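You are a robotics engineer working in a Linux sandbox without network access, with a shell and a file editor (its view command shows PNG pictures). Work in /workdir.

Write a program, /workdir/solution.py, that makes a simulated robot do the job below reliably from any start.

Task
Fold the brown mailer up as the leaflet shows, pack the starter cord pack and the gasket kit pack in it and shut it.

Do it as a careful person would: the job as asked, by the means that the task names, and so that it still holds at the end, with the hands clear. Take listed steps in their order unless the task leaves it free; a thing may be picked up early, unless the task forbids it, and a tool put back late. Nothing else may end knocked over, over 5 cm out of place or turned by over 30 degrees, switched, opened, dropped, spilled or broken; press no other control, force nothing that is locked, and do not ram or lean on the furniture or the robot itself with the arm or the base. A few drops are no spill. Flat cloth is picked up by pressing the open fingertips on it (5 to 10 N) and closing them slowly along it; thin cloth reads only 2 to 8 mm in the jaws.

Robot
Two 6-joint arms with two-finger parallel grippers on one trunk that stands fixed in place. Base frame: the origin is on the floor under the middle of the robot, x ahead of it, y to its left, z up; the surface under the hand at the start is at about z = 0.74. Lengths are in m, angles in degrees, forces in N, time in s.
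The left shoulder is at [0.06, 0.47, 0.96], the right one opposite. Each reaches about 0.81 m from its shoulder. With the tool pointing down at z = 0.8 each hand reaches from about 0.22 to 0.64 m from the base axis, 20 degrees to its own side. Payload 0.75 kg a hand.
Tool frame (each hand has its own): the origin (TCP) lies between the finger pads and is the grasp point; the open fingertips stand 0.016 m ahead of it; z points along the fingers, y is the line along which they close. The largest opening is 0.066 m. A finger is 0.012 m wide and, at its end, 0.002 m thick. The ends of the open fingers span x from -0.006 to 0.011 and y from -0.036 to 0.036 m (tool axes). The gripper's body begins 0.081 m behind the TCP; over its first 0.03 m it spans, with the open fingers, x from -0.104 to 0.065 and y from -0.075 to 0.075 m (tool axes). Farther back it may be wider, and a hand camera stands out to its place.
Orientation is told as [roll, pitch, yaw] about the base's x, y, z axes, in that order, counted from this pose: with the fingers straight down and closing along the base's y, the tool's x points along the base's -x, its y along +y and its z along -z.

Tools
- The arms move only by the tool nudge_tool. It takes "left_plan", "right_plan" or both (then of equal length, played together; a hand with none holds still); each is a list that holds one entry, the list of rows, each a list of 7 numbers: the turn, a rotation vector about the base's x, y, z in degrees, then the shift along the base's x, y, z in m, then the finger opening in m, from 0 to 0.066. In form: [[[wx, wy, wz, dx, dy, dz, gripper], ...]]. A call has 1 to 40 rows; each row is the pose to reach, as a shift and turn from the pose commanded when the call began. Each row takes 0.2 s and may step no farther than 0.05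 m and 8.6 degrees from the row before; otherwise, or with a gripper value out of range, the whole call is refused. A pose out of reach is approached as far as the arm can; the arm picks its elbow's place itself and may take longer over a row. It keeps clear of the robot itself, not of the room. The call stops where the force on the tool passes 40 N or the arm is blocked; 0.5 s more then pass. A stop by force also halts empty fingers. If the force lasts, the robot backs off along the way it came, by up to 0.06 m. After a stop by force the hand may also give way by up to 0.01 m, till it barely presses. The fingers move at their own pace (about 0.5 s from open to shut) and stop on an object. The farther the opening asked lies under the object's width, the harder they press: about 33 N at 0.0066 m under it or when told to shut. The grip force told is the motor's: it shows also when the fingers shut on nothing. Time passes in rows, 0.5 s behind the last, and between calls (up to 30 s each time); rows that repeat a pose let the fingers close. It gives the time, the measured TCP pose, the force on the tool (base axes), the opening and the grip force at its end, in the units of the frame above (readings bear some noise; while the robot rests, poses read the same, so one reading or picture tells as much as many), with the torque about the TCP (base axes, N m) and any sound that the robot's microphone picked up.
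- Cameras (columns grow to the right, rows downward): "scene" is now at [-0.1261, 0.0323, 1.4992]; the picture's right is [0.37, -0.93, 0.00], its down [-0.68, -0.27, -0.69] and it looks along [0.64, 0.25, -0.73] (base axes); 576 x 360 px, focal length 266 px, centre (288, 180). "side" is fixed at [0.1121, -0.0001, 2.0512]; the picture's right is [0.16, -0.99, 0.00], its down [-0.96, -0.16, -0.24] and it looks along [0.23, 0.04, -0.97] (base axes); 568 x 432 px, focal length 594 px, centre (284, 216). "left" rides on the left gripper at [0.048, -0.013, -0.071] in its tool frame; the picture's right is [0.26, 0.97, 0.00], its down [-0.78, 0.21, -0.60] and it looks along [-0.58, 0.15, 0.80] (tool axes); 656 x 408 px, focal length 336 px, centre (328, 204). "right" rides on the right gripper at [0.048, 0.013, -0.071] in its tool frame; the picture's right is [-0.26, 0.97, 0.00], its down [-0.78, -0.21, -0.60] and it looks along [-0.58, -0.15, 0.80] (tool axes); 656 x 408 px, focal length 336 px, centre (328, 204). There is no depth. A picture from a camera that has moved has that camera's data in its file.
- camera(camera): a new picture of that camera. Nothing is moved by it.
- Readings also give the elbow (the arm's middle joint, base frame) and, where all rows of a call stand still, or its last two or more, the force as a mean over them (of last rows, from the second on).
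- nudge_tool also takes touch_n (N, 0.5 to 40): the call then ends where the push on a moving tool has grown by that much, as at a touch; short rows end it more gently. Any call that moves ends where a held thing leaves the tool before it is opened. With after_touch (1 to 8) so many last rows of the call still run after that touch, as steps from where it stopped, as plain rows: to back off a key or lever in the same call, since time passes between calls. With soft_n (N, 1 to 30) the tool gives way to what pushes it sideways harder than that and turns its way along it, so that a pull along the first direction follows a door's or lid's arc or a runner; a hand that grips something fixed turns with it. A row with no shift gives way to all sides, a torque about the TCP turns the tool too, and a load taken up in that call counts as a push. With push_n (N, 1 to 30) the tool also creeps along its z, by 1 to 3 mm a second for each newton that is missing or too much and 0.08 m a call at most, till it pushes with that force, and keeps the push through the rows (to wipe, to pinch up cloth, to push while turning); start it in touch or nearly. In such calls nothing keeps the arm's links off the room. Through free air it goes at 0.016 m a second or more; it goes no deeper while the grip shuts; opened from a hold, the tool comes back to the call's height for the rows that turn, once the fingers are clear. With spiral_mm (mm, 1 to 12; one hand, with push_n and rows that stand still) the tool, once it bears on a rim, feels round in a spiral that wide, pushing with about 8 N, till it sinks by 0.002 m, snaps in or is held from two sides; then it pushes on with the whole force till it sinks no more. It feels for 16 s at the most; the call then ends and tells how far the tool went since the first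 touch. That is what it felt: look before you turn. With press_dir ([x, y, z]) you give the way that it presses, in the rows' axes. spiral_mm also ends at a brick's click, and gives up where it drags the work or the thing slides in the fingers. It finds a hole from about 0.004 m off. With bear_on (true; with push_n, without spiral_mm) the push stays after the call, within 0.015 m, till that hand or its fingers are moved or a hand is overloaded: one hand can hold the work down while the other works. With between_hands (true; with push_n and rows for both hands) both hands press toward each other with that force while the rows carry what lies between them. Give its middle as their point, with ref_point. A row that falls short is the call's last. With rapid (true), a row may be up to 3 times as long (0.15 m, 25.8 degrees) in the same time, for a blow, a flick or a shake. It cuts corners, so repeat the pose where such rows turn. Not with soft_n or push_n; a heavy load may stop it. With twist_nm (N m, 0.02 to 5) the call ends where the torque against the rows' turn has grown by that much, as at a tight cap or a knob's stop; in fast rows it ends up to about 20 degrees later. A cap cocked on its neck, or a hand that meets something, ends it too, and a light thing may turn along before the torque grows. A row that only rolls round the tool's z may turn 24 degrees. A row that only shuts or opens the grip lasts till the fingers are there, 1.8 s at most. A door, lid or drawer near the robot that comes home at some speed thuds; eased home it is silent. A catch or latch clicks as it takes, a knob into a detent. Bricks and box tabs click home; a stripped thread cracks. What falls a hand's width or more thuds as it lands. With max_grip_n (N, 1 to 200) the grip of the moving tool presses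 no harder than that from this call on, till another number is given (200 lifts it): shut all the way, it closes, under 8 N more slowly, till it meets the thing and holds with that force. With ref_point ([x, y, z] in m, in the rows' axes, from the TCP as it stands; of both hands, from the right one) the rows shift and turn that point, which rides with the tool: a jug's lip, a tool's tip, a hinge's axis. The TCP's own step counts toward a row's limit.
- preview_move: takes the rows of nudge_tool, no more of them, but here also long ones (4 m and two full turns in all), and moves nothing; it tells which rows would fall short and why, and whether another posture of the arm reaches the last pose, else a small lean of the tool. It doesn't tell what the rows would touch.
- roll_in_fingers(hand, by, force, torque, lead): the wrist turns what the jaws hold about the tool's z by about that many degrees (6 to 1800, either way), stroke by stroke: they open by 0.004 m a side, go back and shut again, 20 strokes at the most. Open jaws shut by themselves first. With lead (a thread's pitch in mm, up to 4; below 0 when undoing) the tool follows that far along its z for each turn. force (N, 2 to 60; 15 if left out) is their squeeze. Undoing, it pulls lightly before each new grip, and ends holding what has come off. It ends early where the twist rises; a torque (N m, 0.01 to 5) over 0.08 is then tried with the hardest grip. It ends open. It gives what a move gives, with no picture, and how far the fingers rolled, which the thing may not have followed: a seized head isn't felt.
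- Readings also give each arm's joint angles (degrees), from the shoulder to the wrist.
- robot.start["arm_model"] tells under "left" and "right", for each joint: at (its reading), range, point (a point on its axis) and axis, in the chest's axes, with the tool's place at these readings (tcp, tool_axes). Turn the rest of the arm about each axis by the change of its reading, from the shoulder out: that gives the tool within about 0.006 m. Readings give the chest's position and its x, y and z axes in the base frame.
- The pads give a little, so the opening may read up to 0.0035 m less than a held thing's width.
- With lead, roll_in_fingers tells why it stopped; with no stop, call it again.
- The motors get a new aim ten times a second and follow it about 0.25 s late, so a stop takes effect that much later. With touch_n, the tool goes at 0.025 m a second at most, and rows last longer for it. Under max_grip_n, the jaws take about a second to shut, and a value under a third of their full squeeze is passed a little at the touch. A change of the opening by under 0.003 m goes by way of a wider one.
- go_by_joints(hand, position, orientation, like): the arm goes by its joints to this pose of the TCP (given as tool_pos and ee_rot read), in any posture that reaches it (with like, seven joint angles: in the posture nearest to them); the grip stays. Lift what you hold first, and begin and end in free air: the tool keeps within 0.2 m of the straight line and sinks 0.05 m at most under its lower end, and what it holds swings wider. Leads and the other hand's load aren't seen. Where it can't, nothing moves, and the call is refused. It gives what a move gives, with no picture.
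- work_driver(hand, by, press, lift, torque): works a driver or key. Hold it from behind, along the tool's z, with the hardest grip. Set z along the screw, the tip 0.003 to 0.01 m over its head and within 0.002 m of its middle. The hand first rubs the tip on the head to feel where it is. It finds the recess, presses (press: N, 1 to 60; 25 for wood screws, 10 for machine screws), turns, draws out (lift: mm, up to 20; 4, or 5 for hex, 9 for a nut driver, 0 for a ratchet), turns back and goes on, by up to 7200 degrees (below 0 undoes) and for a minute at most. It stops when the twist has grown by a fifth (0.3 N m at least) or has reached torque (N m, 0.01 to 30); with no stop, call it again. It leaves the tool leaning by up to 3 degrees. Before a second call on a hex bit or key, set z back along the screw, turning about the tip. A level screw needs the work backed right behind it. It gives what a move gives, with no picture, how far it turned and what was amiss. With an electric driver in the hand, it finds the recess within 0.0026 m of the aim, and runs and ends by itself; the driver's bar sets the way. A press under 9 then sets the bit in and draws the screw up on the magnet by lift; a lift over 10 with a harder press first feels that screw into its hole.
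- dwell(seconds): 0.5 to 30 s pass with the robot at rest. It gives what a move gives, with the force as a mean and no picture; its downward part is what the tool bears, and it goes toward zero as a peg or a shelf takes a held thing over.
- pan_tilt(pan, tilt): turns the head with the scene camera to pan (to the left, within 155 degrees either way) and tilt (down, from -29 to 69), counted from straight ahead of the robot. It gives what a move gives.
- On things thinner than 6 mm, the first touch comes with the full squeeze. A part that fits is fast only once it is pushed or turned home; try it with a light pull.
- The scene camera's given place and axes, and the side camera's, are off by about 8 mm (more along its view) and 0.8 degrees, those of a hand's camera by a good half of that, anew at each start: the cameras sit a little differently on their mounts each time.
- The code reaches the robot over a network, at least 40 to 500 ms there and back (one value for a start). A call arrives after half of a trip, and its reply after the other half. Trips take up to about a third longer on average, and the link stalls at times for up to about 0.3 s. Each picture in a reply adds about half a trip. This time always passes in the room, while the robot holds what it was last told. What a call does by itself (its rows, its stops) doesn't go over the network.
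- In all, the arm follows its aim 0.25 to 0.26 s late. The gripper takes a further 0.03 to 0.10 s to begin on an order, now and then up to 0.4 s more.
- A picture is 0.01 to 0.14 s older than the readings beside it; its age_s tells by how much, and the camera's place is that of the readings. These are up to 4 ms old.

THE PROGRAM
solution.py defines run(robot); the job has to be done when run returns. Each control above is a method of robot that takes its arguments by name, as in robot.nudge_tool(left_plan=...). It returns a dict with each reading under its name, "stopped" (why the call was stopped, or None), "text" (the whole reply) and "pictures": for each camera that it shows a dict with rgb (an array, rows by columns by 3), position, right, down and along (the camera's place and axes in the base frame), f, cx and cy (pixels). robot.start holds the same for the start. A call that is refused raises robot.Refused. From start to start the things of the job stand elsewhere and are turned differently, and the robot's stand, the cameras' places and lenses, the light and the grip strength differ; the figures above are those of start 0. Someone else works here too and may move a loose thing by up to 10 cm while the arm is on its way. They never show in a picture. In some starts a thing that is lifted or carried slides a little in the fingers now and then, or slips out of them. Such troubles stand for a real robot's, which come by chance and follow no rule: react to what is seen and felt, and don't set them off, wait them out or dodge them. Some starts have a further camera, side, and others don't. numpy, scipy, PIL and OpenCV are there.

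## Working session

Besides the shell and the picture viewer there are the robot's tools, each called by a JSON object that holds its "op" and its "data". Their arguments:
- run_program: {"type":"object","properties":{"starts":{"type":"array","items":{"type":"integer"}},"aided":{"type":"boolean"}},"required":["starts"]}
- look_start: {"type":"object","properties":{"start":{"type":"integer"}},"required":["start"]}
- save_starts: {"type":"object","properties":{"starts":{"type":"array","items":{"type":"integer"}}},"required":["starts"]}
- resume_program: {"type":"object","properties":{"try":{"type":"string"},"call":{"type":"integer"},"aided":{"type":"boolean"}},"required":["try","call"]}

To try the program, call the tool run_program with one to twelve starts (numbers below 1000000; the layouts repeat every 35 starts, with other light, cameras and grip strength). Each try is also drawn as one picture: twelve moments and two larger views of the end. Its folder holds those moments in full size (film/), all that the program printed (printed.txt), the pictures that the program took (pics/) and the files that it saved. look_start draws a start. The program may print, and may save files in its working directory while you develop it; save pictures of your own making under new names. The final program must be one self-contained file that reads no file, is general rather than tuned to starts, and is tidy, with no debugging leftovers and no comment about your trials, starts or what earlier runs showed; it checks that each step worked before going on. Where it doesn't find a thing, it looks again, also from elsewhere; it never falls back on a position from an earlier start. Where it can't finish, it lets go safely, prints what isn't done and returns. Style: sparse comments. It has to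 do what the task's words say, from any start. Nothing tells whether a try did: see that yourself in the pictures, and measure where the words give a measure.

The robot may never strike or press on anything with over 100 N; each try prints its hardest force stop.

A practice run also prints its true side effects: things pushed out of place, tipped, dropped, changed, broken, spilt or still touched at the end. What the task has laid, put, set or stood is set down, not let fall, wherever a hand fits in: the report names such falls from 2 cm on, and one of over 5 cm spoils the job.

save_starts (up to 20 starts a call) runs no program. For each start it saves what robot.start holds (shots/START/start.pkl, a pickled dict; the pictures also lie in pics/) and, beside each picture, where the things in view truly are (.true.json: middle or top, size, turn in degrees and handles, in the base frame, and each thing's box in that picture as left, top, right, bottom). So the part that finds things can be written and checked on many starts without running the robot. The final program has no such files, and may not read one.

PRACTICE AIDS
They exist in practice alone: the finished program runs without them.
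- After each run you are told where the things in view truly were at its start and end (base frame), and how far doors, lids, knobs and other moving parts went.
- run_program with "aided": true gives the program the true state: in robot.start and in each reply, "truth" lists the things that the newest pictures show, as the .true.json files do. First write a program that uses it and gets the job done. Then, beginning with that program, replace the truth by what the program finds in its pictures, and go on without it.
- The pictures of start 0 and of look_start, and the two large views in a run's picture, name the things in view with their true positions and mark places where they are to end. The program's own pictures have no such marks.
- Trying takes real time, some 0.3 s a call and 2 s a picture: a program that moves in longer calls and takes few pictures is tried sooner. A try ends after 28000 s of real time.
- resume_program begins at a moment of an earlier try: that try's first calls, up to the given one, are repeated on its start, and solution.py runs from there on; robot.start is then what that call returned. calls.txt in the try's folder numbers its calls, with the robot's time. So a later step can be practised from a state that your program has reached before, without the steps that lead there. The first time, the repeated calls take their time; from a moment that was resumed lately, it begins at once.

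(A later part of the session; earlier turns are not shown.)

```bash
cd /workdir/dev; cat job.py | tail -n +331; cat main.py
```

```text
    def hold_inside(self, s):
        if s not in self.holding:
            self.rest(-s)
            self.hold(s, self.point(-15, 25 * s, 3), leaning(self.way(0, -s), 24, self.way(1, 0)))
            self.observe()

    def ear(self, e, s):
        """Sweeps an ear in, far past square so that it stays."""
        name = ear_of(e, s)
        headings = [22, 20, 18, 20, 24] if e > 0 else [-3, 0, -3, -14, -24]

        def T(t):
            a, tilt = (np.interp(t, [-20, 45, 100, 140, 172], v) for v in (headings, [45, 47, 50, 50, 49]))
            return tip_at(self.on(name, 70 * e, 134 * s, -5, **{name: t}), leaning(self.way(sin(a), -s * cos(a)), tilt, self.way(1, 0)))

        self.hold_inside(-s)
        first = self.angles[name] - 22
        self.fly(s, shift(T(first), 0.06 * self.way(0, s) + 0.05 * UP), 0)
        self.go(s, [shift(T(first), 0.025 * self.way(0, s)), T(first)], step=0.015)
        self.go(s, [T(t) for t in np.linspace(first, 155, 19)[1:]], step=0.008)
        self.st(s, name)
        self.rig.wait(6)
        self.go(s, [T(t) for t in np.linspace(155, 65, 8)[1:]], step=0.012)
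        self.go(s, shift(T(65), 0.05 * self.way(0, s) + 0.04 * UP))
        self.st(s, "off")
        self.angles.update({name: 89, WALL[e]: min(self.angles[WALL[e]], 79)})

    def straighten(self, e, s):
        """Pulls a wall upright by its ear."""
        wall, ear = WALL[e], ear_of(e, s)
        R = rot(self.way(0, -1), 20 + 8 * e) @ leaning(self.way(0, -s), 10, self.way(1, 0))

        def T(t):
            p = self.on(ear, 98 * e, 120 * s, **{wall: t, ear: 90})
            return tip_at(p, self.eased(s, p, rot(self.way(0, -e), t - 85) @ R))

        self.hold_inside(-s)
        first = self.angles[wall]
        self.fly(s, back_off(T(first), 0.05), 0.03)
        self.go(s, T(first), step=0.015)
        self.go(s, T(first), 0, hold=3)
        self.st(s, "gripped")
        self.go(s, [T(t) for t in np.linspace(first, 96, 6)[1:]], hold=2)
        self.st(s, "pulled")
        self.go(s, T(96), 0.03, hold=2)
        self.go(s, back_off(T(96), 0.05))
        self.st(s, "off")
        self.angles[wall] = 86

    def on_flap(self, s, angles, depth, tilt=24, gap=0.0, force=0, off=0):
        """The pose and opening with which the leading finger bears on a side flap, its tip that far from the free edge."""
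        d, lean = self.way(0, -s), max(sum(angles), 89)
        along, across = sin(lean) * UP - cos(lean) * d, sin(lean) * d + cos(lean) * UP
        p = self.on(FLAP[s][2], -12, 223.4 * s, -3.5, **dict(zip(FLAP[s], angles))) - depth * along - off * across
        p[2] = max(p[2], TABLE + 0.004)
        R = self.eased(s, p, rot(self.way(0, -1), np.interp(sum(angles), [150, 220], [0, 16])) @ leaning(d, tilt, self.way(1, 0)))
        if gap is None:
            gap = min(OPEN, ((p - self.point(0, 94.7 * s, 0)) @ d - 0.001) / cos(tilt))
        return self.arms[s].pressing(tip_at(p, R, gap, np.sign(R[:, 1] @ d)), force * across), gap

    def flap(self, s):
        return np.array([self.angles[k] for k in FLAP[s]])

    def side(self, s, clicks):
        """Stands an outer wall up and rolls its inner wall over the ears."""
        T = partial(self.on_flap, s)

        def begin(depth, gap=0.0):
            first = T(self.flap(s), depth, gap=gap, off=0.018)[0]
            self.fly(s, shift(first, 0.03 * UP), gap)
            self.go(s, first, step=0.015)
            return self.flap(s)

        def through(steps, **options):
            self.go(s, *zip(*steps), step=0.007, **options)
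            self.st(s, "through", s)

        def expect(*angles):
            self.angles.update(zip(FLAP[s], angles))

        self.hold_inside(-s)
        if self.flap(s).sum() < 11:
            self.lift(s, self.point(0, 223.4 * s, 0), self.way(0, -s), 0.064, self.way(1, 0), 5.5)
            expect(0, 2, 14)
            self.observe(FLAP[s][0])
            if self.flap(s).sum() < 10:
                raise Failed("the side stayed flat")
        if self.flap(s)[0] < 35:
            now = begin(0.012)
            through(T(np.maximum(now, a), 0.012) for a in [now, (5, 5, 22), (16, 8, 22), (30, 10, 23), (45, 11, 24), (60, 12, 26), (75, 13, 27), (90, 13, 28)])
            through([T((70, 8, 22), 0.012), T((50, 3, 16), 0.012), T((45, 3, 16), 0.012, off=0.02)])
            expect(42, 3, 16)
            self.review(FLAP[s][0])
        if self.flap(s)[1] < 30:
            # the upper of the two close creases yields only to a push right next to them
            now = begin(0.048)
            up, over = np.array([90, now[1] + 5, now[2] + 6]), np.array([90, 72, now[2] + 6])
            through([T(a, 0.048) for a in np.linspace(now, up, 5)] + [T(a, 0.048, force=7) for a in np.linspace(up, over, 7)[1:]], hold=5)
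            back = np.array([52, 35, now[2]])
            through([T(a, 0.048) for a in np.linspace(over, back, 4)[1:]] + [T(back, 0.048, off=0.025)])
            expect(48, 21, now[2])
            self.review(FLAP[s][0])
        if self.flap(s).sum() < 235:
            now = begin(0.014, OPEN)
            up = np.array([90, now[1] + 10, now[2] + 4])
            through(T(a, 0.014, gap=OPEN) for a in np.linspace(now, up, 5))
            rolls = np.linspace(up[1] + up[2], max(143, up[1] + up[2]), 7)[1:]
            tops = np.minimum(np.interp(rolls, [60, 110, 143], [42, 82, 93]), rolls - up[2])
            depths, tilts = np.interp(rolls, [80, 143], [0.014, 0.01]), np.interp(rolls, [80, 100, 143], [24, 22, 8])
            steps = [T((90, t, r - t), depth, tilt, OPEN if r < 80 else None) for r, t, depth, tilt in zip(rolls, tops, depths, tilts)]
        else:
            steps = [(shift(self.astride_side(s, 3, z, 0.055), 0.012 * self.way(0, s)), 0.055) for z in (85, 24)]
            self.fly(s, *steps[0])
        poses, gaps = zip(*steps, (self.astride_side(s, 3, 18, 0.032), 0.032), (self.astride_side(s, -3, 11, 0.026), 0.026))
        self.rig.move(**{NAME[s]: poses}, grip={NAME[s]: gaps}, step=0.006, hold=2)
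        self.st(s, "down", -s)
        self.pinch(s, clicks)

    def astride_side(self, s, tilt, z, gap=0.01):
        p, d = self.point(-10, 94.5 * s, z), self.way(0, -s)
        R = self.eased(s, p, rot(self.way(0, -1), 16) @ leaning(d, tilt, self.way(1, 0)))
        return tip_at(p, R, gap, -np.sign(R[:, 1] @ d))

    def pinch(self, s, clicks):
        """Squeezes the double wall, rocking it so that the tabs ride over the base, and pushes them home till so many clicks are heard."""
        h, arm, rig, T = NAME[s], self.arms[s], self.rig, partial(self.astride_side, s)
        for _ in range(7):
            z = (self.tip(s, -s)[2] - TABLE) * 1000
            if z > 36:
                raise Failed("the side didn't roll over")
            rig.move(**{h: [T(-3, z, 0.022), T(0, z, 0.016), T(4, z), T(0, z)]}, grip={h: 0}, step=0.003, turn=1.5, hold=1, max_grip_n=200)
            self.st(s, "squeezed", -s)
            if arm.gap > 0.025:
                raise Failed("the side has jammed")
            if rig.clicks < clicks and z < 14:
                rig.move(**{h: T(0, z)}, grip={h: 0.014}, hold=2)
                rig.move(**{h: T(0, 24)}, step=0.005)
            elif rig.clicks < clicks:
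                rig.move(**{h: T(0, z - 1)}, grip={h: 0}, hold=5, max_grip_n=8)
                rig.move(**{h: T(0, z - 13)}, step=0.004, hold=5)
                for _ in range(4):
                    if rig.clicks < clicks:
                        rig.wait(3)
                self.st(s, "pushed", -s)
            if rig.clicks >= clicks:
                self.angles.update({**dict(zip(FLAP[s], (90, 80, 99))), ear_of(1, s): 90, ear_of(-1, s): 90})
                break
        self.go(s, T(0, z), 0.035, hold=3, max_grip_n=200)
        self.go(s, back_off(T(0, z), 0.08))
        self.st(s, "off", -s)

    def roomiest(self, s, poses, gap):
        """Of these poses at a pack, the one that leaves the hand room and little to roll, and that room."""
        arm, room, rated = self.arms[s], self.room(s, s), []
        for T in poses:
            if arm.reaches(T, False):
                q = arm.joints_for(T, False)
                free = room.clearance(*spheres(arm, q, gap))[0]
                rated.append((abs(q[5] + 120) - 2e4 * min(free, 0.002), free, T))
        if not rated:
            raise Failed("a pack is out of reach")
        return min(rated, key=lambda r: r[0])[:0:-1]

    def in_mailer(self, s):
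        return SLABS["base"].outside(apply(inv(self.B), self.packs[s][:3, 3])) < 0

    def draw_out(self, s):
        """Draws a pack away from the mailer's walls under the shut fingertips."""
        p = self.packs[s][:3, 3]
        d = ((self.B @ SPOT[s])[:3, 3] - p) * [1, 1, 0] if self.in_mailer(s) else 0.07 * self.way(0, s)
        top = p + 0.01 * unit(d) + PACKS[s][2] / 2 * UP
        T, _ = self.roomiest(s, [tip_at(top, leaning(-d, tilt, UP) @ rot("z", a)) for tilt in (5, 20) for a in range(0, 360, 30)], 0)
        self.fly(s, shift(T, 0.07 * UP), 0)
        self.go(s, [shift(T, 0.008 * UP), T] + [self.arms[s].pressing(shift(T, k * d), -5 * UP) for k in (0, 1)], step=0.008)
        self.go(s, [shift(T, d), shift(T, d + 0.07 * UP)], step=0.02)
        self.packs[s] = shift(self.packs[s], d)

    def pick(self, s):
        """Grips the pack of side s, and gives the hand's pose."""
        for _ in range(5):
            before, gap = self.packs[s], PACKS[s][1] + 0.011 if self.in_mailer(s) else OPEN
            T, free = self.roomiest(s, [before @ flat(0, 0, a, 0) @ GRASP for a in (0, 180)], gap)
            self.st(s, f"room {free:.3f}")
            if free < -0.014:
                self.draw_out(s)
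                self.search(s)
                continue
            self.fly(s, shift(T, 0.06 * UP), gap)
            self.observe()
            if not self.spot(s):
                self.search(s)
            elif np.linalg.norm((before - self.packs[s])[:3, 3]) < 0.015:
                break
        else:
            raise Failed("the pack isn't where it was")
        T = min((self.packs[s] @ flat(0, 0, a, 0) @ GRASP for a in (0, 180)), key=lambda other: apart(other, T)[1])
        self.go(s, [shift(T, 0.04 * UP), T], step=0.012)
        self.go(s, T, 0, hold=3)
        self.st(s, "gripped")
        if abs(self.arms[s].gap - PACKS[s][1]) > 0.007:
            raise Failed("the fingers missed the pack")
        self.packs[s], self.carried = T @ inv(GRASP), s
        return T

    def set_down(self, s, P, rise, grasp=GRASP):
        self.go(s, P @ grasp, step=0.012, hold=1)
        self.st(s, "down")
        self.go(s, P @ grasp, PACKS[s][1] + 0.007, hold=2)
        self.packs[s], self.carried = P, None
        self.go(s, shift(P @ grasp, rise * UP), step=0.02)

    def put_back(self, s):
        arm, above = self.arms[s], shift(self.packs[s] @ GRASP, 0.02 * UP)
        if arm.at[2, 3] > above[2, 3] + 0.01 or self.in_mailer(s):
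            self.go(s, shift(arm.aim, max(0, TABLE + 0.11 - arm.aim[2, 3]) * UP))
            self.fly(s, shift(above, 0.07 * UP), load=0.055)
        else:
            self.fly(s, above)
        self.set_down(s, self.packs[s], 0.06)

    def park(self, s, x, y):
        """Moves a pack out of the way, just clear of the table."""
        self.go(s, shift(self.pick(s), 0.014 * UP), step=0.01)
        goal = flat(x, y, 180, self.packs[s][2, 3])
        self.go(s, shift(goal @ GRASP, 0.014 * UP), by_joints=True)
        self.set_down(s, goal, 0.05)

    def pack(self, s):
        """Carries the pack of side s low to that side of the mailer, lifts it over the wall and sets it down."""
        arm, T = self.arms[s], self.pick(s)
        inside, before = self.in_mailer(s), place(self.B)
        self.go(s, shift(T, 0.02 * UP), step=0.01)
        for _ in range(0 if inside else 3):
            before, beside = place(self.B), shift(self.B @ SPOT[s] @ GRASP, 0.135 * self.way(0, s) + 0.018 * UP)
            if (arm.at - self.B)[:3, 3] @ self.way(0, s) > 0.14:
                self.fly(s, beside)
            else:
                self.go(s, shift(arm.aim, 0.07 * UP))
                self.fly(s, beside, load=0.055)
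            self.observe()
            if self.near(before, 0.02, 8):
                break
        P, share, _ = (arm.at @ inv(GRASP), 1, 0) if inside else fit_pack(self.views, s, arm.at @ inv(GRASP), placed(self.B, self.angles), HELD)
        slid, turned = apart(P, arm.at @ inv(GRASP))
        self.st(s, f"held {share:.2f} {slid:.4f} {turned:.1f}")
        if arm.gap < 0.04 or share < 0.6 or slid > 0.014 or turned > 12:
            raise Failed("the pack has slipped")
        grasp = inv(P) @ arm.at
        above = shift(self.B @ SPOT[s] @ grasp, (0.018 if inside else 0.075) * UP)
        self.go(s, [shift(arm.aim, (above - arm.aim)[2, 3] * UP), above], step=0.02)
        self.set_down(s, self.B @ SPOT[s], 0.08, grasp)
        self.laid.add(s)

    def crease_tuck(self, s=1):
        """Bends the tuck flap over by a twist of the wrist, bearing down so that the mailer stays put."""

        def T(t):
            R = tool([-cos(60), -s * sin(60), 0], [0, 0, s])
            return self.B @ fold({**self.angles, "lid": -0.1 * t, "tuck": t})["tuck"] @ pose(np.array([266, 52 * s, 0]) / 1000, R)

        self.fly(s, back_off(T(0), 0.06), 0.045)
        self.confirm()
        self.go(s, T(0), step=0.015)
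        self.go(s, T(0), 0, hold=3)
        self.st(s, "gripped")
        self.go(s, [self.arms[s].pressing(T(t), -6 * UP) for t in np.linspace(0, 108, 15)[1:]])
        self.st(s, "twisted")
        self.rig.wait(4)
        self.go(s, [T(t) for t in np.linspace(108, 60, 5)[1:]])
        self.go(s, T(60), 0.03, hold=2)
        self.go(s, back_off(T(60), 0.06))
        self.st(s, "off")
        self.angles["tuck"] = 58

    def by_wing(self, s, lid, wing, yaw, push=0, down=0):
        gap = 0.002 + 0.02 * np.tan(np.radians(max(wing - yaw, 0)))
        p = self.on("wing" + SIDE[s], 178, 118 * s, -2.2, lid=lid, **{"wing" + SIDE[s]: wing})
        d = self.way(sin(yaw), -s * cos(yaw))
        R = tool(d * sin(72) - UP * cos(72), np.cross(UP, d))
        T = tip_at(p, R, gap, s)
        return self.arms[s].pressing(T, push * self.way(0, -s) - down * UP) if push or down else T

    def astride(self, lid, tuck=None, off=0):
        """The left hand's pose and opening with one fingertip on the lid and the other on the tuck flap, or level ahead of it."""
        P = self.on("lid", 193.3, 15, -1.5, lid=lid)
        Q = P - OPEN * self.way(1, 0) if tuck is None else self.on("tuck", 265.3, 15, -1.5, lid=lid, tuck=tuck)
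        y = unit(P - Q)
        R = tool(np.cross(y, self.way(0, -1)) * cos(22) + self.way(0, -1) * sin(22), y)
        return back_off(pose((P + Q) / 2 - R @ [-0.0015, 0, 0.0156], R), off), min(OPEN, np.linalg.norm(P - Q))

    def wings(self):
        """Leads both wings down into the mailer; the right hand keeps its hold."""
        T, lid, first = self.by_wing, self.angles["lid"], {s: self.angles["wing" + SIDE[s]] for s in NAME}

        def folding(s, t):
            wing = first[s] + (82 - first[s]) * t
            return T(s, lid * (1 - t), wing, wing)

        for s in NAME:
            self.fly(s, back_off(folding(s, 0), 0.05), 0.04, flip=True)
        self.confirm()
        self.both(lambda s: folding(s, 0), step=0.015)
        self.both(lambda s: folding(s, 0), 0, hold=3)
        self.st(1, "gripped"), self.st(-1, "gripped")
        self.both(lambda s: [folding(s, t) for t in np.linspace(0, 1, 9)[1:]])
        self.both(lambda s: [T(s, 0, 88, 82, 3), T(s, 0, 94, 82, 6)], step=0.003, hold=2, max_grip_n=10)
        self.st(1, "pushed"), self.st(-1, "pushed")
        self.both(lambda s: [T(s, t, 94, 82, 6, 2) for t in np.linspace(0, 44, 13)[1:]], step=0.005, hold=1)
        self.both(lambda s: T(s, 44, 87, 82.5 - 4.5 * s, 0, 2), step=0.004, hold=2)
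        self.st(1, "eased"), self.st(-1, "eased")
        self.leave_wing(1, 78)
        self.B = self.B @ flat(0.004, 0, 0, 0)
        self.angles.update(back=89, lid=38, wingL=87, wingR=87)
        self.observe("lid")
        if not 28 < self.angles["lid"] < 50:
            raise Failed("the wings didn't go in")

    def leave_wing(self, s, yaw):
        T = self.by_wing(s, 44, 87, yaw)
        self.go(s, T, 0.026, hold=3, max_grip_n=200)
        self.go(s, shift(T, -0.05 * self.way(sin(yaw), -s * cos(yaw))), step=0.015)
        self.st(s, "left wing")

    def shut(self):
        """Leads the wings and then the tuck flap into the mailer, and presses the lid home."""

        def through(*steps):
            self.go(1, *zip(*[self.astride(*x) for x in steps]), step=0.005, turn=4, hold=1)
            self.st(1, f"astride{steps[-1]}")

        held = self.angles["lid"] < 30
        if held:
            self.wings()
        self.rest(1)
        lid, tuck = self.angles["lid"], self.angles["tuck"]
        if lid < 66:
            self.fly(1, self.astride(lid, tuck, 0.04)[0], OPEN)
            self.confirm()
            through((lid, tuck, 0.008), (lid, tuck + 4))
            if held:
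                self.leave_wing(-1, 87)
                self.rest(-1)
            turning = [(min(lid + more, 52), max(tuck, t)) for more, t in ((4, 70), (8, 80), (10, 92), (12, 103))]
            through(*turning, (60, 103), (66, 103), (70, 101))
        else:
            self.fly(1, self.astride(lid, off=0.04)[0], OPEN)
            self.confirm()
        through((max(lid, 72),))
        through(*[(t,) for t in (80, 88, 94, 98) if t > lid])
        self.rig.wait(10)
        through((88,), (75,))
        self.go(1, shift(self.arms[1].aim, 0.05 * UP))
        self.B = self.B @ flat(-0.002, 0, 0, 0)
        self.angles.update(back=89.5, lid=92, tuck=86, wingL=89, wingR=89)


class Packer(Job):
    """The job's steps, each tried till the pictures show it done."""

    m = 1

    def until(self, done, action, *creases, ready=None, tries=4, needed=True):
        """Repeats an action, looking at the given creases after each try, till it has had its effect."""
        for _ in range(tries):
            if done():
                return
            if ready:
                ready()
            try:
                action()
                mishap = False
            except Failed as trouble:
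                print("Trying again:", trouble)
                self.withdraw()
                mishap = True
            self.review(*creases, thorough=mishap)
            for s in self.packs if self.angles["lid"] < 20 else ():
                self.spot(s)
        if needed and not done():
            raise Failed("several tries had no effect")

    def withdraw(self):
        """Sets down what is carried, and takes the working hands off the mailer."""
        if self.carried and self.arms[self.carried].gap > 0.04:
            with suppress(Failed):
                self.put_back(self.carried)
        self.carried = None
        for s, arm in self.arms.items():
            if s not in self.holding and np.abs(arm.q - REST).max() > 4:
                with suppress(Failed):
                    self.rig.move(**{arm.name: arm.aim}, grip={arm.name: min(OPEN, arm.gap + 0.025)}, hold=2, max_grip_n=200)
                    self.rig.move(**{arm.name: back_off(arm.aim, 0.05)})

    def find_packs(self):
        for s in NAME:
            self.search(s)

    def clear_table(self):
        reach = max(apply(F, SLABS[k].corners)[:, 1].max() for k, F in placed(self.B, self.angles).items())
        x, y, _ = place(self.packs[1])
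        self.until(lambda: self.packs[1][1, 3] > 0.37, lambda: self.park(1, np.clip(x, 0.33, 0.48), max(0.4, reach + 0.075)))
        y = min(-0.295, self.packs[-1][1, 3])
        self.until(lambda: self.packs[-1][1, 3] < (-0.285 if self.packs[-1][0, 3] > 0.51 else -0.36), lambda: self.park(-1, 0.525, y))

    def raise_wall(self, e):
        if e < 0:
            self.m = 1 if place(self.B)[2] > 0 else -1
        m = self.m
        aslant = np.array([0.338, 0.02 * m, 35 * m])

        def ready():
            self.clear_table()
            if e < 0:
                self.until(lambda: self.near(aslant, 0.015, 6) or self.angles["front"] > 15, lambda: self.drag(aslant))
            else:
                self.until(lambda: self.near(aslant, 0.03, 9) or self.angles["back"] > 15, lambda: self.slide(-m, aslant))

        def action():
            # the front wall's far ear has to rise clear of the robot's plate, with the lid short of the leaflet
            places = ([0.352, 0.008 * m, 42 * m], aslant) if e < 0 else (place(self.B), [0.4, -0.01 * m, 9 * m])
            self.wall(e, e * m, *np.array(places))

        self.until(lambda: self.angles[WALL[e]] > 75, action, WALL[e], ear_of(e, e * m), ready=ready, tries=7)

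    def centre(self):
        self.until(lambda: self.near(HOME, 0.018, 5), lambda: self.slide(-1 if self.B[1, 3] < -0.03 or self.B[1, 3] < 0.03 and self.m > 0 else 1, HOME))

    def make_room(self):
        self.clear_table()
        self.centre()

    def ears(self):
        for s in (-1, 1):
            for e in (1, -1):
                self.until(lambda: self.angles[ear_of(e, s)] > 78, lambda: self.ear(e, s), ear_of(e, s), WALL[e], ready=self.make_room)

    def square(self):
        for e in (-1, 1):
            self.until(lambda: self.angles[WALL[e]] > 84, lambda: self.straighten(e, 1), WALL[e], ready=self.make_room, tries=2, needed=False)

    def roll(self, s):
        def rolled():
            return self.flap(s)[0] > 82 and self.flap(s).sum() > 250

        clicks = self.rig.clicks + 2
        self.until(lambda: rolled() and self.rig.clicks >= clicks, lambda: self.side(s, clicks), FLAP[s][0], ready=self.make_room, tries=6, needed=False)
        if not rolled():
            raise Failed("the side doesn't stay in")
        if self.rig.clicks < clicks:
            print(f"The {NAME[s]} side stays in, but its tabs weren't heard to click.")

    def packed(self, s):
        """Whether the pack lies in its half of the mailer, clear of where the wings and the tuck flap go."""
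        x, y, _ = apply(inv(self.B) @ self.packs[s], SLABS[s].corners).T
        return -0.049 < x.min() and x.max() < 0.062 and -0.006 < (s * y).min() and (s * y).max() < 0.078

    def put_in(self, s):
        def ready():
            self.centre()
            self.search(s)

        self.until(lambda: s in self.laid and self.packed(s) and self.spot(s), lambda: self.pack(s), ready=ready, tries=5, needed=False)
        if not (self.spot(s) and self.packed(s)):
            raise Failed("the pack didn't get into its place")

    def crease(self):
        self.until(lambda: self.angles["tuck"] > 45, self.crease_tuck, "tuck", ready=self.centre)

    def close(self):
        def closed():
            return self.angles["lid"] > 87 and min(self.angles["wingL"], self.angles["wingR"]) > 70

        self.until(closed, self.shut, "lid", "wingL", "wingR", ready=lambda: self.angles["lid"] > 20 or self.centre(), tries=5)

    def steps(self):
        return [("find the mailer", self.survey), ("find the packs", self.find_packs),
                ("raise the front wall", lambda: self.raise_wall(-1)), ("raise the back wall", lambda: self.raise_wall(1)),
                ("fold the ears in", self.ears), ("square the walls", self.square),
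                ("roll the left side", lambda: self.roll(1)), ("roll the right side", lambda: self.roll(-1)),
                ("pack the starter cord", lambda: self.put_in(1)), ("pack the gasket kit", lambda: self.put_in(-1)),
                ("crease the tuck flap", self.crease), ("shut the lid", self.close)]


def run(robot):
    packer = Packer(Rig(robot))
    steps = packer.steps()
    try:
        while steps:
            steps[0][1]()
            steps.pop(0)
        print("The mailer is folded, packed and shut.")
    except (Failed, robot.Refused) as trouble:
        print(f"Stopped: {trouble}. Not done: {', '.join(name for name, _ in steps)}.")
        with suppress(Failed, robot.Refused):
            packer.withdraw()
        for s in (1, -1) * 2:
            with suppress(Failed, robot.Refused):
                packer.rest(s)
```

```bash
cd /workdir/dev; cat plan.py dev.py final.py e33.py b.sh sum.sh t77.py
```

```text
from scipy.sparse.csgraph import dijkstra

REST = np.array([24, -7, 103, 12, 80, -72.0])
BODY = np.array([(x, y, -90, 22) for x in (-9, 9) for y in range(-60, 61, 20)] + [(-82, 0, -105, 29), (-50, 0, -115, 24), (44, 0, -82, 26)]
                + [(0, 0, z, 35) for z in (-130, -165, -200, -230)]) / 1000
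JAW = np.array([(3, 1, 11, 5), (3, 3, 2, 8), (3, 6, -12, 13), (3, 11, -32, 20), (3, 13, -54, 26)]) / 1000


def spheres(arm, Q, gap, jaws=True):
    """Centres (postures x spheres x 3) and radii of the spheres that cover a hand and its forearm."""
    s, Q = -arm.sign, np.atleast_2d(Q) + arm.errors[:6]
    fore = Rot.from_euler("ZY", np.column_stack([s * Q[:, 0], Q[:, 1] + Q[:, 2]]), degrees=True)
    R = (fore * Rot.from_euler("ZYZ", Q[:, 3:] * [s, 1, s], degrees=True)).as_matrix()
    elbow = shoulder(arm.name) + Rot.from_euler("ZY", Q[:, :2] * [s, 1], degrees=True).apply([0.06, 0, 0.3])
    line = elbow[:, None] + np.linspace(0, FORE, 8)[:, None] * fore.apply([0, 0, 1])[:, None]
    jaw = JAW + [0, gap / 2, 0, 0]
    hand = np.vstack([BODY, jaw, jaw * [1, -1, 1, 1]]) if jaws else BODY
    centres = line[:, -1:] + np.einsum("nij,kj->nki", R, hand[:, :3] + [0, 0, HAND])
    return apply(arm.stand(), np.hstack([centres, line])), np.r_[hand[:, 3], [0.035] * 8]


class Room:
    """What a flying hand must keep clear of: the furniture, the mailer, the packs and the other arm."""

    def __init__(self, frames, balls):
        self.frames, self.balls = {k: inv(F) for k, F in frames.items()}, balls

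    def clearance(self, C, r):
        x, z = C[..., 0], C[..., 2]
        d = [z - TABLE, np.hypot(np.maximum(x - PLATE[0], 0), np.maximum(z - PLATE[1], 0)), 0.63 + 0.15 * (z - TABLE) - x]
        d.append((np.linalg.norm(C[..., None, :] - self.balls[:, :3], axis=-1) - self.balls[:, 3]).min(-1))
        for k, M in self.frames.items():
            Y = apply(M, C)
            d.append(np.hypot(np.maximum(SLABS[k].outside(Y), 0), Y[..., 2]) - THICK / 2)
        return (np.min(d, 0) - r).min(-1)

    def route(self, arm, goal, gap, load=None):
        """Postures on a short way to the goal posture, with room to spare."""

        def free(Q):
            C, r = spheres(arm, Q, gap)
            if load:
                C, r = np.hstack([C, (C[:, len(BODY), None] + C[:, len(BODY) + len(JAW), None]) / 2]), np.r_[r, load]
            return self.clearance(C, r)

        ends = [arm.joints_for(arm.aim), goal]
        tight = free(ends)

        def cost(a, b):
            Q = np.linspace(a, b, int(np.abs((b - a) * [1, 1, 1, 0.6, 0.6, 0.3]).max() / 1.5) + 2)
            need = np.min([t - 0.001 + 0.0012 * np.abs(Q - e).max(1) for t, e in zip(tight, ends)] + [np.full(len(Q), 0.022)], 0)
            return 5 + np.abs(b - a).max() + 4e4 * np.maximum(need - free(Q), 0).max()

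        if cost(*ends) < 5.1 + np.abs(ends[0] - ends[1]).max():
            return [goal]
        nodes = ends + [np.r_[REST[:5], q[5]] for q in ends] + [np.r_[REST[:3] + [-5, -10, 10], q[3:]] for q in ends]
        for q in ends:
            T = arm.true(q)
            for back, up, out in ((0.05, 0, 0), (0, 0.05, 0), (0.1, 0, 0), (0, 0.11, 0), (0, 0.04, 0.08), (0, 0.1, 0.12), (0.05, 0.05, 0.16)):
                via = shift(T, -back * T[:3, 2] + [0, out * arm.sign, up])
                if arm.reaches(via, q[4] < 0):
                    nodes.append(arm.joints_for(via, q[4] < 0))
        costs = np.array([[cost(a, b) if i < k else 0 for k, b in enumerate(nodes)] for i, a in enumerate(nodes)])
        before = dijkstra(costs, directed=False, indices=1, return_predecessors=True)[1]
        way = [before[0]]
        while way[-1] != 1:
            way.append(before[way[-1]])
        return [nodes[i] for i in way]

import sys, builtins, pickle, glob, traceback
_out = open('out.txt', 'w')
def print(*a, **k):
    builtins.print(*a, **k, file=_out, flush=True)
np.set_printoptions(suppress=True,linewidth=200)
SHORT = {'front wall':'front','back wall':'back','lid':'lid','tuck flap':'tuck'}
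for _s,_S in (('left','L'),('right','R')):
    SHORT.update({_s+' front ear':'fear'+_S,_s+' back ear':'bear'+_S,_s+' outer wall':'outer'+_S,_s+' wall top':'top'+_S,_s+' inner wall':'inner'+_S,_s+' lid wing':'wing'+_S})
class Proxy:
    def __init__(p,robot):
        p.robot,p.start,p.Refused,p.log,p.job=robot,robot.start,robot.Refused,[],None
        p.T=dict(A={},B=None,packs={},C=np.eye(4),step=0,tilt=0,fresh={}); p.tag=None; p.take(robot.start)
    def take(p,r):
        for t in r.get('truth') or []:
            n=t['name']
            if 'now' in t: k=SHORT.get(n[13:],n); p.T['A'][k]=t['now']; p.T['fresh'][k]=len(p.log)
            if n=='brown mailer': p.T['B']=flat(*t['centre'][:2],t['yaw']+90); p.T['tilt']=t['tilt']
            for s,m in ((1,'starter cord pack'),(-1,'gasket kit pack')):
                if n==m: p.T['packs'][s]=flat(*t['centre'][:2],t['yaw'],t['centre'][2]); p.T['fresh'][s]=t['tilt']
    def snap(p):
        j=p.job
        if j and p.log: p.log[-1]['state']=pickle.dumps(({k:v for k,v in j.__dict__.items() if k not in('rig','arms','views')},{h:a.__dict__ for h,a in j.rig.arms.items()},{k:v for k,v in j.rig.__dict__.items() if k not in('robot','arms','r','look')},p.T))
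    def __getattr__(p,name):
        def call(**kw):
            p.snap()
            try: r=getattr(p.robot,name)(**kw)
            except p.Refused as e: print(f'#{len(p.log)} REFUSED',name,str(e)[:100]); raise
            p.log.append(dict({**(p.job.rig.r if name=='camera' else {}),**r},cam=kw.get('camera'),tag=p.tag)); p.take(r)
            if name!='camera': p.log[-1].pop('pictures',0)
            else: c=kw['camera']; p.log[-1]['pictures']={c:{**r['pictures'][c],'rgb':cv2.imencode('.png',np.asarray(r['pictures'][c]['rgb'],np.uint8))[1]}}
            if r.get('stopped') or 'out of reach' in r['text']: print(f'#{len(p.log)} STOP',(r['stopped'] or 'out of reach')[:110])
            if 'click' in r['text'].partition('heard:')[2] and name!='nudge_tool': print(f'#{len(p.log)} click',name)
            if 'thud' in r['text'].partition('heard:')[2]: print(f'#{len(p.log)} THUD')
            return r
        return call
    def save(p):
        p.snap(); P=[(i,e['pictures'][e['cam']]) for i,e in enumerate(p.log) if e.get('cam') and 'pictures' in e]
        for k in range(0,len(P),60): pickle.dump(dict(P[k:k+60]),open(f'pics{k//60}.pkl','wb'))
        pickle.dump([{k:v for k,v in e.items() if k!='pictures'} for e in p.log],open('lite.pkl','wb'))
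def fest(a):
    J=jacobian(a.name,a.q)[:3]; return np.linalg.solve(J@np.diag(1/SPRING)@J.T,a.aim[:3,3]-a.at[:3,3])
_f=lambda v,n=0:'('+','.join(f'%.{n}f'%x for x in v)+')'
def _st(j,s,tag='',f=0):
    p=j.rig.robot; T=p.T; a=j.arms[s]; r=j.rig.r
    tip=apply(inv(j.B),j.tip(s,f))*1000+[0,0,1.5]; last=p.__dict__.setdefault('last',{})
    ch=' '.join(f'{k}={v:.0f}' for k,v in sorted(T['A'].items()) if abs(v-last.get(k,0))>1.5); last.update({k:v for k,v in T['A'].items() if abs(v-last.get(k,0))>1.5})
    box='' if T['B'] is None else 'box'+_f(place(inv(j.B)@T['C']@T['B'])*[1e3,1e3,1])+(f" t{T['tilt']}" if T['tilt'] else '')
    print(f'#{len(p.log)}',tag,a.name[0],'tip',_f(tip),'push',_f(j.B[:3,:3].T@fest(a)),'F%.0f'%np.linalg.norm(r[a.name+'_ft_force']),'g%.0f'%(a.gap*1000),box,ch,'click'*r['text'].partition('heard:')[2].count('click'))
Bench.st=_st
_follow,_observe,_spot=follow,Bench.observe,Bench.spot
def follow(*a,**k):
    globals()['_fit']=f=_follow(*a,**k); return f
def _obs(j,*doubt,**k):
    p=j.rig.robot; T=p.T; fr=sys._getframe(1); tag=p.tag=fr.f_code.co_name+':'+fr.f_back.f_code.co_name; T['doubt']=doubt; T['thorough']=k.get('thorough'); old=dict(j.angles); look=j.rig.look; n0=len(p.log)
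    def looked(*c):
        V=look(*c); del j.rig.look; p.snap(); p.log[-1]['before']=p.log[-1]['state']; p.log[-1]['ncam']=len(c); p.tag=None; return V
    j.rig.look=looked; globals()['_fit']=None
    try: _observe(j,*doubt,**k)
    finally:
        f=_fit or Fit([],j.B,j.angles).rated(); err=''; j.rig.__dict__.pop('look',0)
        if T['B'] is not None:
            e=place(inv(T['C']@T['B'])@f.B)*[1e3,1e3,1]
            if np.hypot(*e[:2])>2.5 or abs(e[2])>1.3: err=' ERR'+_f(e,1)
            err+=''.join(f' ERR:{h}={v:.0f}' for h,v in T['A'].items() if h in f.angles and T['fresh'][h]>n0 and abs(v-f.angles[h])>(8 if h[:3] in('top','inn','fea','bea') else 4))
        print(f'#{len(p.log)} OBS',tag,_f(place(f.B)*[1e3,1e3,1]),f'{f.share:.2f}',' '.join(f'{h}={v:.0f}' for h,v in f.angles.items() if abs(v-old[h])>2.5 or h in doubt or h[:3] in('top','inn') and 'outer'+h[-1] in doubt),*f.suspects,err)
def _sp(j,s,**k):
    old=j.packs.get(s); ok=_spot(j,s,**k); T=j.rig.robot.T; P=j.packs.get(s)
    err=ok and s in T['packs'] and np.linalg.norm((T['C']@T['packs'][s]-P)[:2,3])>.009
    if err or not ok and sys._getframe(1).f_code.co_name!='until' or ok and(old is None or apart(old,P)[0]>.01): print('   pack',s,ok and _f(place(P)*[1e3,1e3,1]),'ERR'+_f(place(T['C']@T['packs'][s])*[1e3,1e3,1]) if err else '')
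    return ok
Bench.observe,Bench.spot=_obs,_sp
def devrun(robot,first=None,last=99,extra=None):
    p=Proxy(robot); j=p.job=Packer(Rig(p))
    if robot.start['time']>0:
        n,k=open('/workdir/dev/resume.txt').read().split()[:2]
        p.log=pickle.load(open(f'/workdir/runs/{n}/lite.pkl','rb'))[:int(k)]
        J,A,R,p.T=pickle.loads(p.log[-1]['state']); j.__dict__.update(J); j.rig.__dict__.update(R); p.take(robot.start)
        for h in HANDS: j.rig.arms[h].__dict__.update(A[h],q=j.rig.arms[h].q)
        print('resumed',n,k,robot.start['time'],p.log[-1]['time'])
        for h,a in j.rig.arms.items(): j.rig.command(h,a.cmd)
    try:
        if extra: extra(j)
        for i,(name,step) in enumerate(j.steps()):
            if (p.T['step'] if first is None else first)<=i<=last:
                p.T['step']=i; print(f'== #{len(p.log)} {i} {name} t={j.rig.r["time"]:.0f}'); step()
                if i==0 and p.T['B'] is not None: p.T['C']=j.B@inv(p.T['B'])
        else: print('DONE',j.rig.r['time'])
    except Exception:
        print('FAILED',' < '.join(f'{f.name}:{f.lineno}' for f in traceback.extract_tb(sys.exc_info()[2])[::-1][:6]),repr(sys.exc_info()[1]))
    finally: p.save()
import re,sys
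parts=[open(f'/workdir/dev/{n}.py').read() for n in 'kin model see track arm plan job main'.split()]
out=[]
for p in parts:
    L=[l for l in p.splitlines() if not re.match(r'(import|from) ',l) and not re.match(r'\s*self\.st\(',l)]
    out.append('\n'.join(L).strip('\n'))
head='''"""Folds the mailer as its leaflet shows, packs the starter cord and the gasket kit in it and shuts it."""
import copy
from contextlib import suppress
from functools import partial

import cv2
import numpy as np
from scipy.ndimage import map_coordinates
from scipy.optimize import least_squares
from scipy.sparse.csgraph import dijkstra
from scipy.spatial.transform import Rotation as Rot

'''
open(sys.argv[1] if sys.argv[1:] else '/workdir/solution.py','w').write(head+'\n\n\n'.join(out)+'\n')
def run(robot): devrun(robot)
#!/bin/bash
cd /workdir/dev; ./build.sh kin.py model.py see.py track.py arm.py plan.py job.py main.py dev.py "$@"
#!/bin/bash
for d in /workdir/runs/$1_*; do echo "--- $(basename $d)"; grep -E "STOP|Trying|FAILED|DONE|Not done" $d/out.txt | cut -c1-150; grep == $d/out.txt | tail -1; tail -${2:-2} $d/out.txt | cut -c1-200; done
from data import *
exec(open('job.py').read()); exec(open('main.py').read())
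np.set_printoptions(suppress=True,linewidth=200)
arms={s:Arm(NAME[s]) for s in NAME}
def handle(e,s,B,t,bend=None):
    wall,ear=WALL[e],ear_of(e,s)
    R = tool([-e * sin(38), -s * cos(38), 0], [0, 0, e * s])
    bend = np.interp(t, [0, 30, 60, 90, 120, 150], [50, 38, 22, 0, -18, -27]) if bend is None else bend
    return B @ fold({wall: t, ear: bend})[ear] @ pose(np.array([96 * e, 129 * s, 0]) / 1000, R)
packs={1:flat(.41,.4,0,.7495),-1:flat(.525,-.295,0,.749)}
def pd(C,r):
    o=[]
    for s,P in packs.items():
        Y=np.abs(apply(inv(P),C))-np.array(PACKS[s])/2; o.append((np.linalg.norm(np.maximum(Y,0),axis=1)-r).min())
    return min(o)
for X,Y,yaw in [(.335,.02,35),(.345,.02,38),(.35,.01,42),(.353,.02,42),(.355,.01,45),(.358,.02,45),(.36,.02,50)]:
  for m in (1,-1):
    B=flat(X,Y*m,yaw*m); out=[]
    P=np.vstack([apply(F,SLABS[k].corners) for k,F in placed(B,{}).items()]); R=np.vstack([apply(F,SLABS[k].rim) for k,F in placed(B,{}).items()])
    near=min(apply(F,SLABS[k].corners)[:,0].min() for k,F in placed(B,{'front':26}).items() if k[0]=='f')
    for e in (-1,1):
        s=e*m; arm=arms[s]; goal=np.array([X,Y*m,yaw*m]) if e<0 else np.array([.4,-.01*m,9*m]); st=place(B); pl=[];pk=[];Q=[];lf=[]
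        for t in range(0,153,8):
            H=handle(e,s,flat(*(st+(goal-st)*np.clip((t-20)/120,0,1))),t); q=arm.joints_for(H); C,r=spheres(arm,q,.002); C=C[0]; Q.append(q)
            pl.append((np.hypot(np.maximum(C[:,0]-PLATE[0],0),np.maximum(C[:,2]-PLATE[1],0))-r).min()); pk.append(pd(C,r)); lf.append((C[:,0]+r).max())
        Q=np.array(Q); out.append(f'plate {min(pl)*1000:.0f} pack {min(pk)*1000:.0f} xmax {max(lf)*1000:.0f} q3max {Q[:,2].max():.0f} q4max {Q[:,3].max():.0f} q5 {Q[:,4].min():.0f} q6 {Q[:,5].min():.0f}..{Q[:,5].max():.0f} dq {np.abs(np.diff(Q,axis=0)).max():.0f}')
    print(X,Y,yaw*m,f'near {near*1000:.0f} far {P[:,0].max()*1000:.0f} pack {pd(R,0)*1000:.0f} |',' | '.join(out))
```

```bash
cd /workdir/dev; ./sum.sh 071 2>&1 | cut -c1-200 | head -120
```

```text
--- 071_start3516
Trying again: the left hand can't reach [0.37 0.2  0.82]
Trying again: the left hand can't reach [0.37 0.2  0.82]
Trying again: the left hand can't reach [0.37 0.2  0.82]
Trying again: the left hand can't reach [0.37 0.2  0.82]
Trying again: the left hand can't reach [0.37 0.2  0.82]
Trying again: the left hand can't reach [0.37 0.2  0.82]
Trying again: the left hand can't reach [0.37 0.2  0.82]
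FAILED until:1543 < raise_wall:1586 < <lambda>:1640 < devrun:1747 Failed('several tries had no effect')
== #165 3 raise the back wall t=310
#208 OBS review:until (350,19,26) 0.94 back=1 bearL=23 
FAILED until:1543 < raise_wall:1586 < <lambda>:1640 < devrun:1747 Failed('several tries had no effect')
--- 071_start3518
Trying again: the side stayed flat
Trying again: the side stayed flat
Trying again: the side stayed flat
#388 STOP stopped in row 19 (left hand): the held thing left the tool; the commanded pose is now the measured one
DONE 1242.5
== #528 11 shut the lid t=1139
#576 OBS review:until (394,-4,-3) 0.83 lid=89 wingL=80 wingR=89  ERR:wingL=89
DONE 1242.5
--- 071_start3521
#399 STOP stopped in row 20 (right hand): the force on the tool passed its limit at 40 N (the readings are from after th
DONE 1068.9
== #497 11 shut the lid t=977
#545 OBS review:until (395,1,-2) 0.85 lid=94 wingL=89 wingR=80  ERR:wingR=89
DONE 1068.9
--- 071_start3522
DONE 1266.2
== #529 11 shut the lid t=1168
#577 OBS review:until (394,2,-1) 0.82 lid=94 wingL=89 wingR=90 outerR 
DONE 1266.2
--- 071_start3523
#382 STOP stopped in row 20 (right hand): the force on the tool passed its limit at 40 N (the readings are from after th
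DONE 1029.3
== #469 11 shut the lid t=938
#517 OBS review:until (394,4,-1) 0.82 lid=93 wingL=89 wingR=85 
DONE 1029.3
--- 071_start3528
#328 STOP stopped in row 20 (left hand): the force on the tool passed its limit at 40 N (the readings are from after the
Trying again: the side stayed flat
DONE 1101.5
== #501 11 shut the lid t=1005
#549 OBS review:until (394,2,0) 0.82 lid=92 wingL=90 wingR=89 outerR 
DONE 1101.5
--- 071_start3535
#152 STOP stopped in row 6 (right hand): the force on the tool passed its limit at 40 N (the readings are from after the
Trying again: the left hand was stopped
#357 STOP stopped in row 17 (left hand): the held thing left the tool; the commanded pose is now the measured one
#412 STOP stopped in row 19 (right hand): the held thing left the tool; the commanded pose is now the measured one
DONE 1095.3
== #499 11 shut the lid t=1000
#548 OBS review:until (394,-2,-0) 0.80 lid=93 wingL=89 wingR=80  ERR:wingR=89
DONE 1095.3
--- 071_start3536
#345 STOP stopped in row 2 (right hand): the force on the tool passed its limit at 40 N (the readings are from after the
#401 STOP stopped in row 17 (right hand): the held thing left the tool; the commanded pose is now the measured one
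DONE 1060.5
== #489 11 shut the lid t=936
#554 OBS review:until (399,-3,1) 0.76 lid=93 wingL=89 wingR=89 outerR 
DONE 1060.5
--- 071_start3537
Trying again: the side stayed flat
#343 STOP stopped in row 20 (left hand): the force on the tool passed its limit at 40 N (the readings are from after the
#398 STOP stopped in row 20 (right hand): the force on the tool passed its limit at 40 N (the readings are from after th
DONE 1227.0
== #485 11 shut the lid t=1118
#533 OBS review:until (390,2,-1) 0.83 lid=93 wingL=80 wingR=85 outerR  ERR:wingL=89 ERR:wingR=89
DONE 1227.0
--- 071_start3539
#345 STOP stopped in row 19 (left hand): the held thing left the tool; the commanded pose is now the measured one
#400 STOP stopped in row 20 (right hand): the force on the tool passed its limit at 40 N (the readings are from after th
DONE 1056.6
== #487 11 shut the lid t=966
#535 OBS review:until (392,5,-2) 0.79 lid=92 wingL=89 wingR=70 outerR wingL  ERR:wingR=89
DONE 1056.6
```

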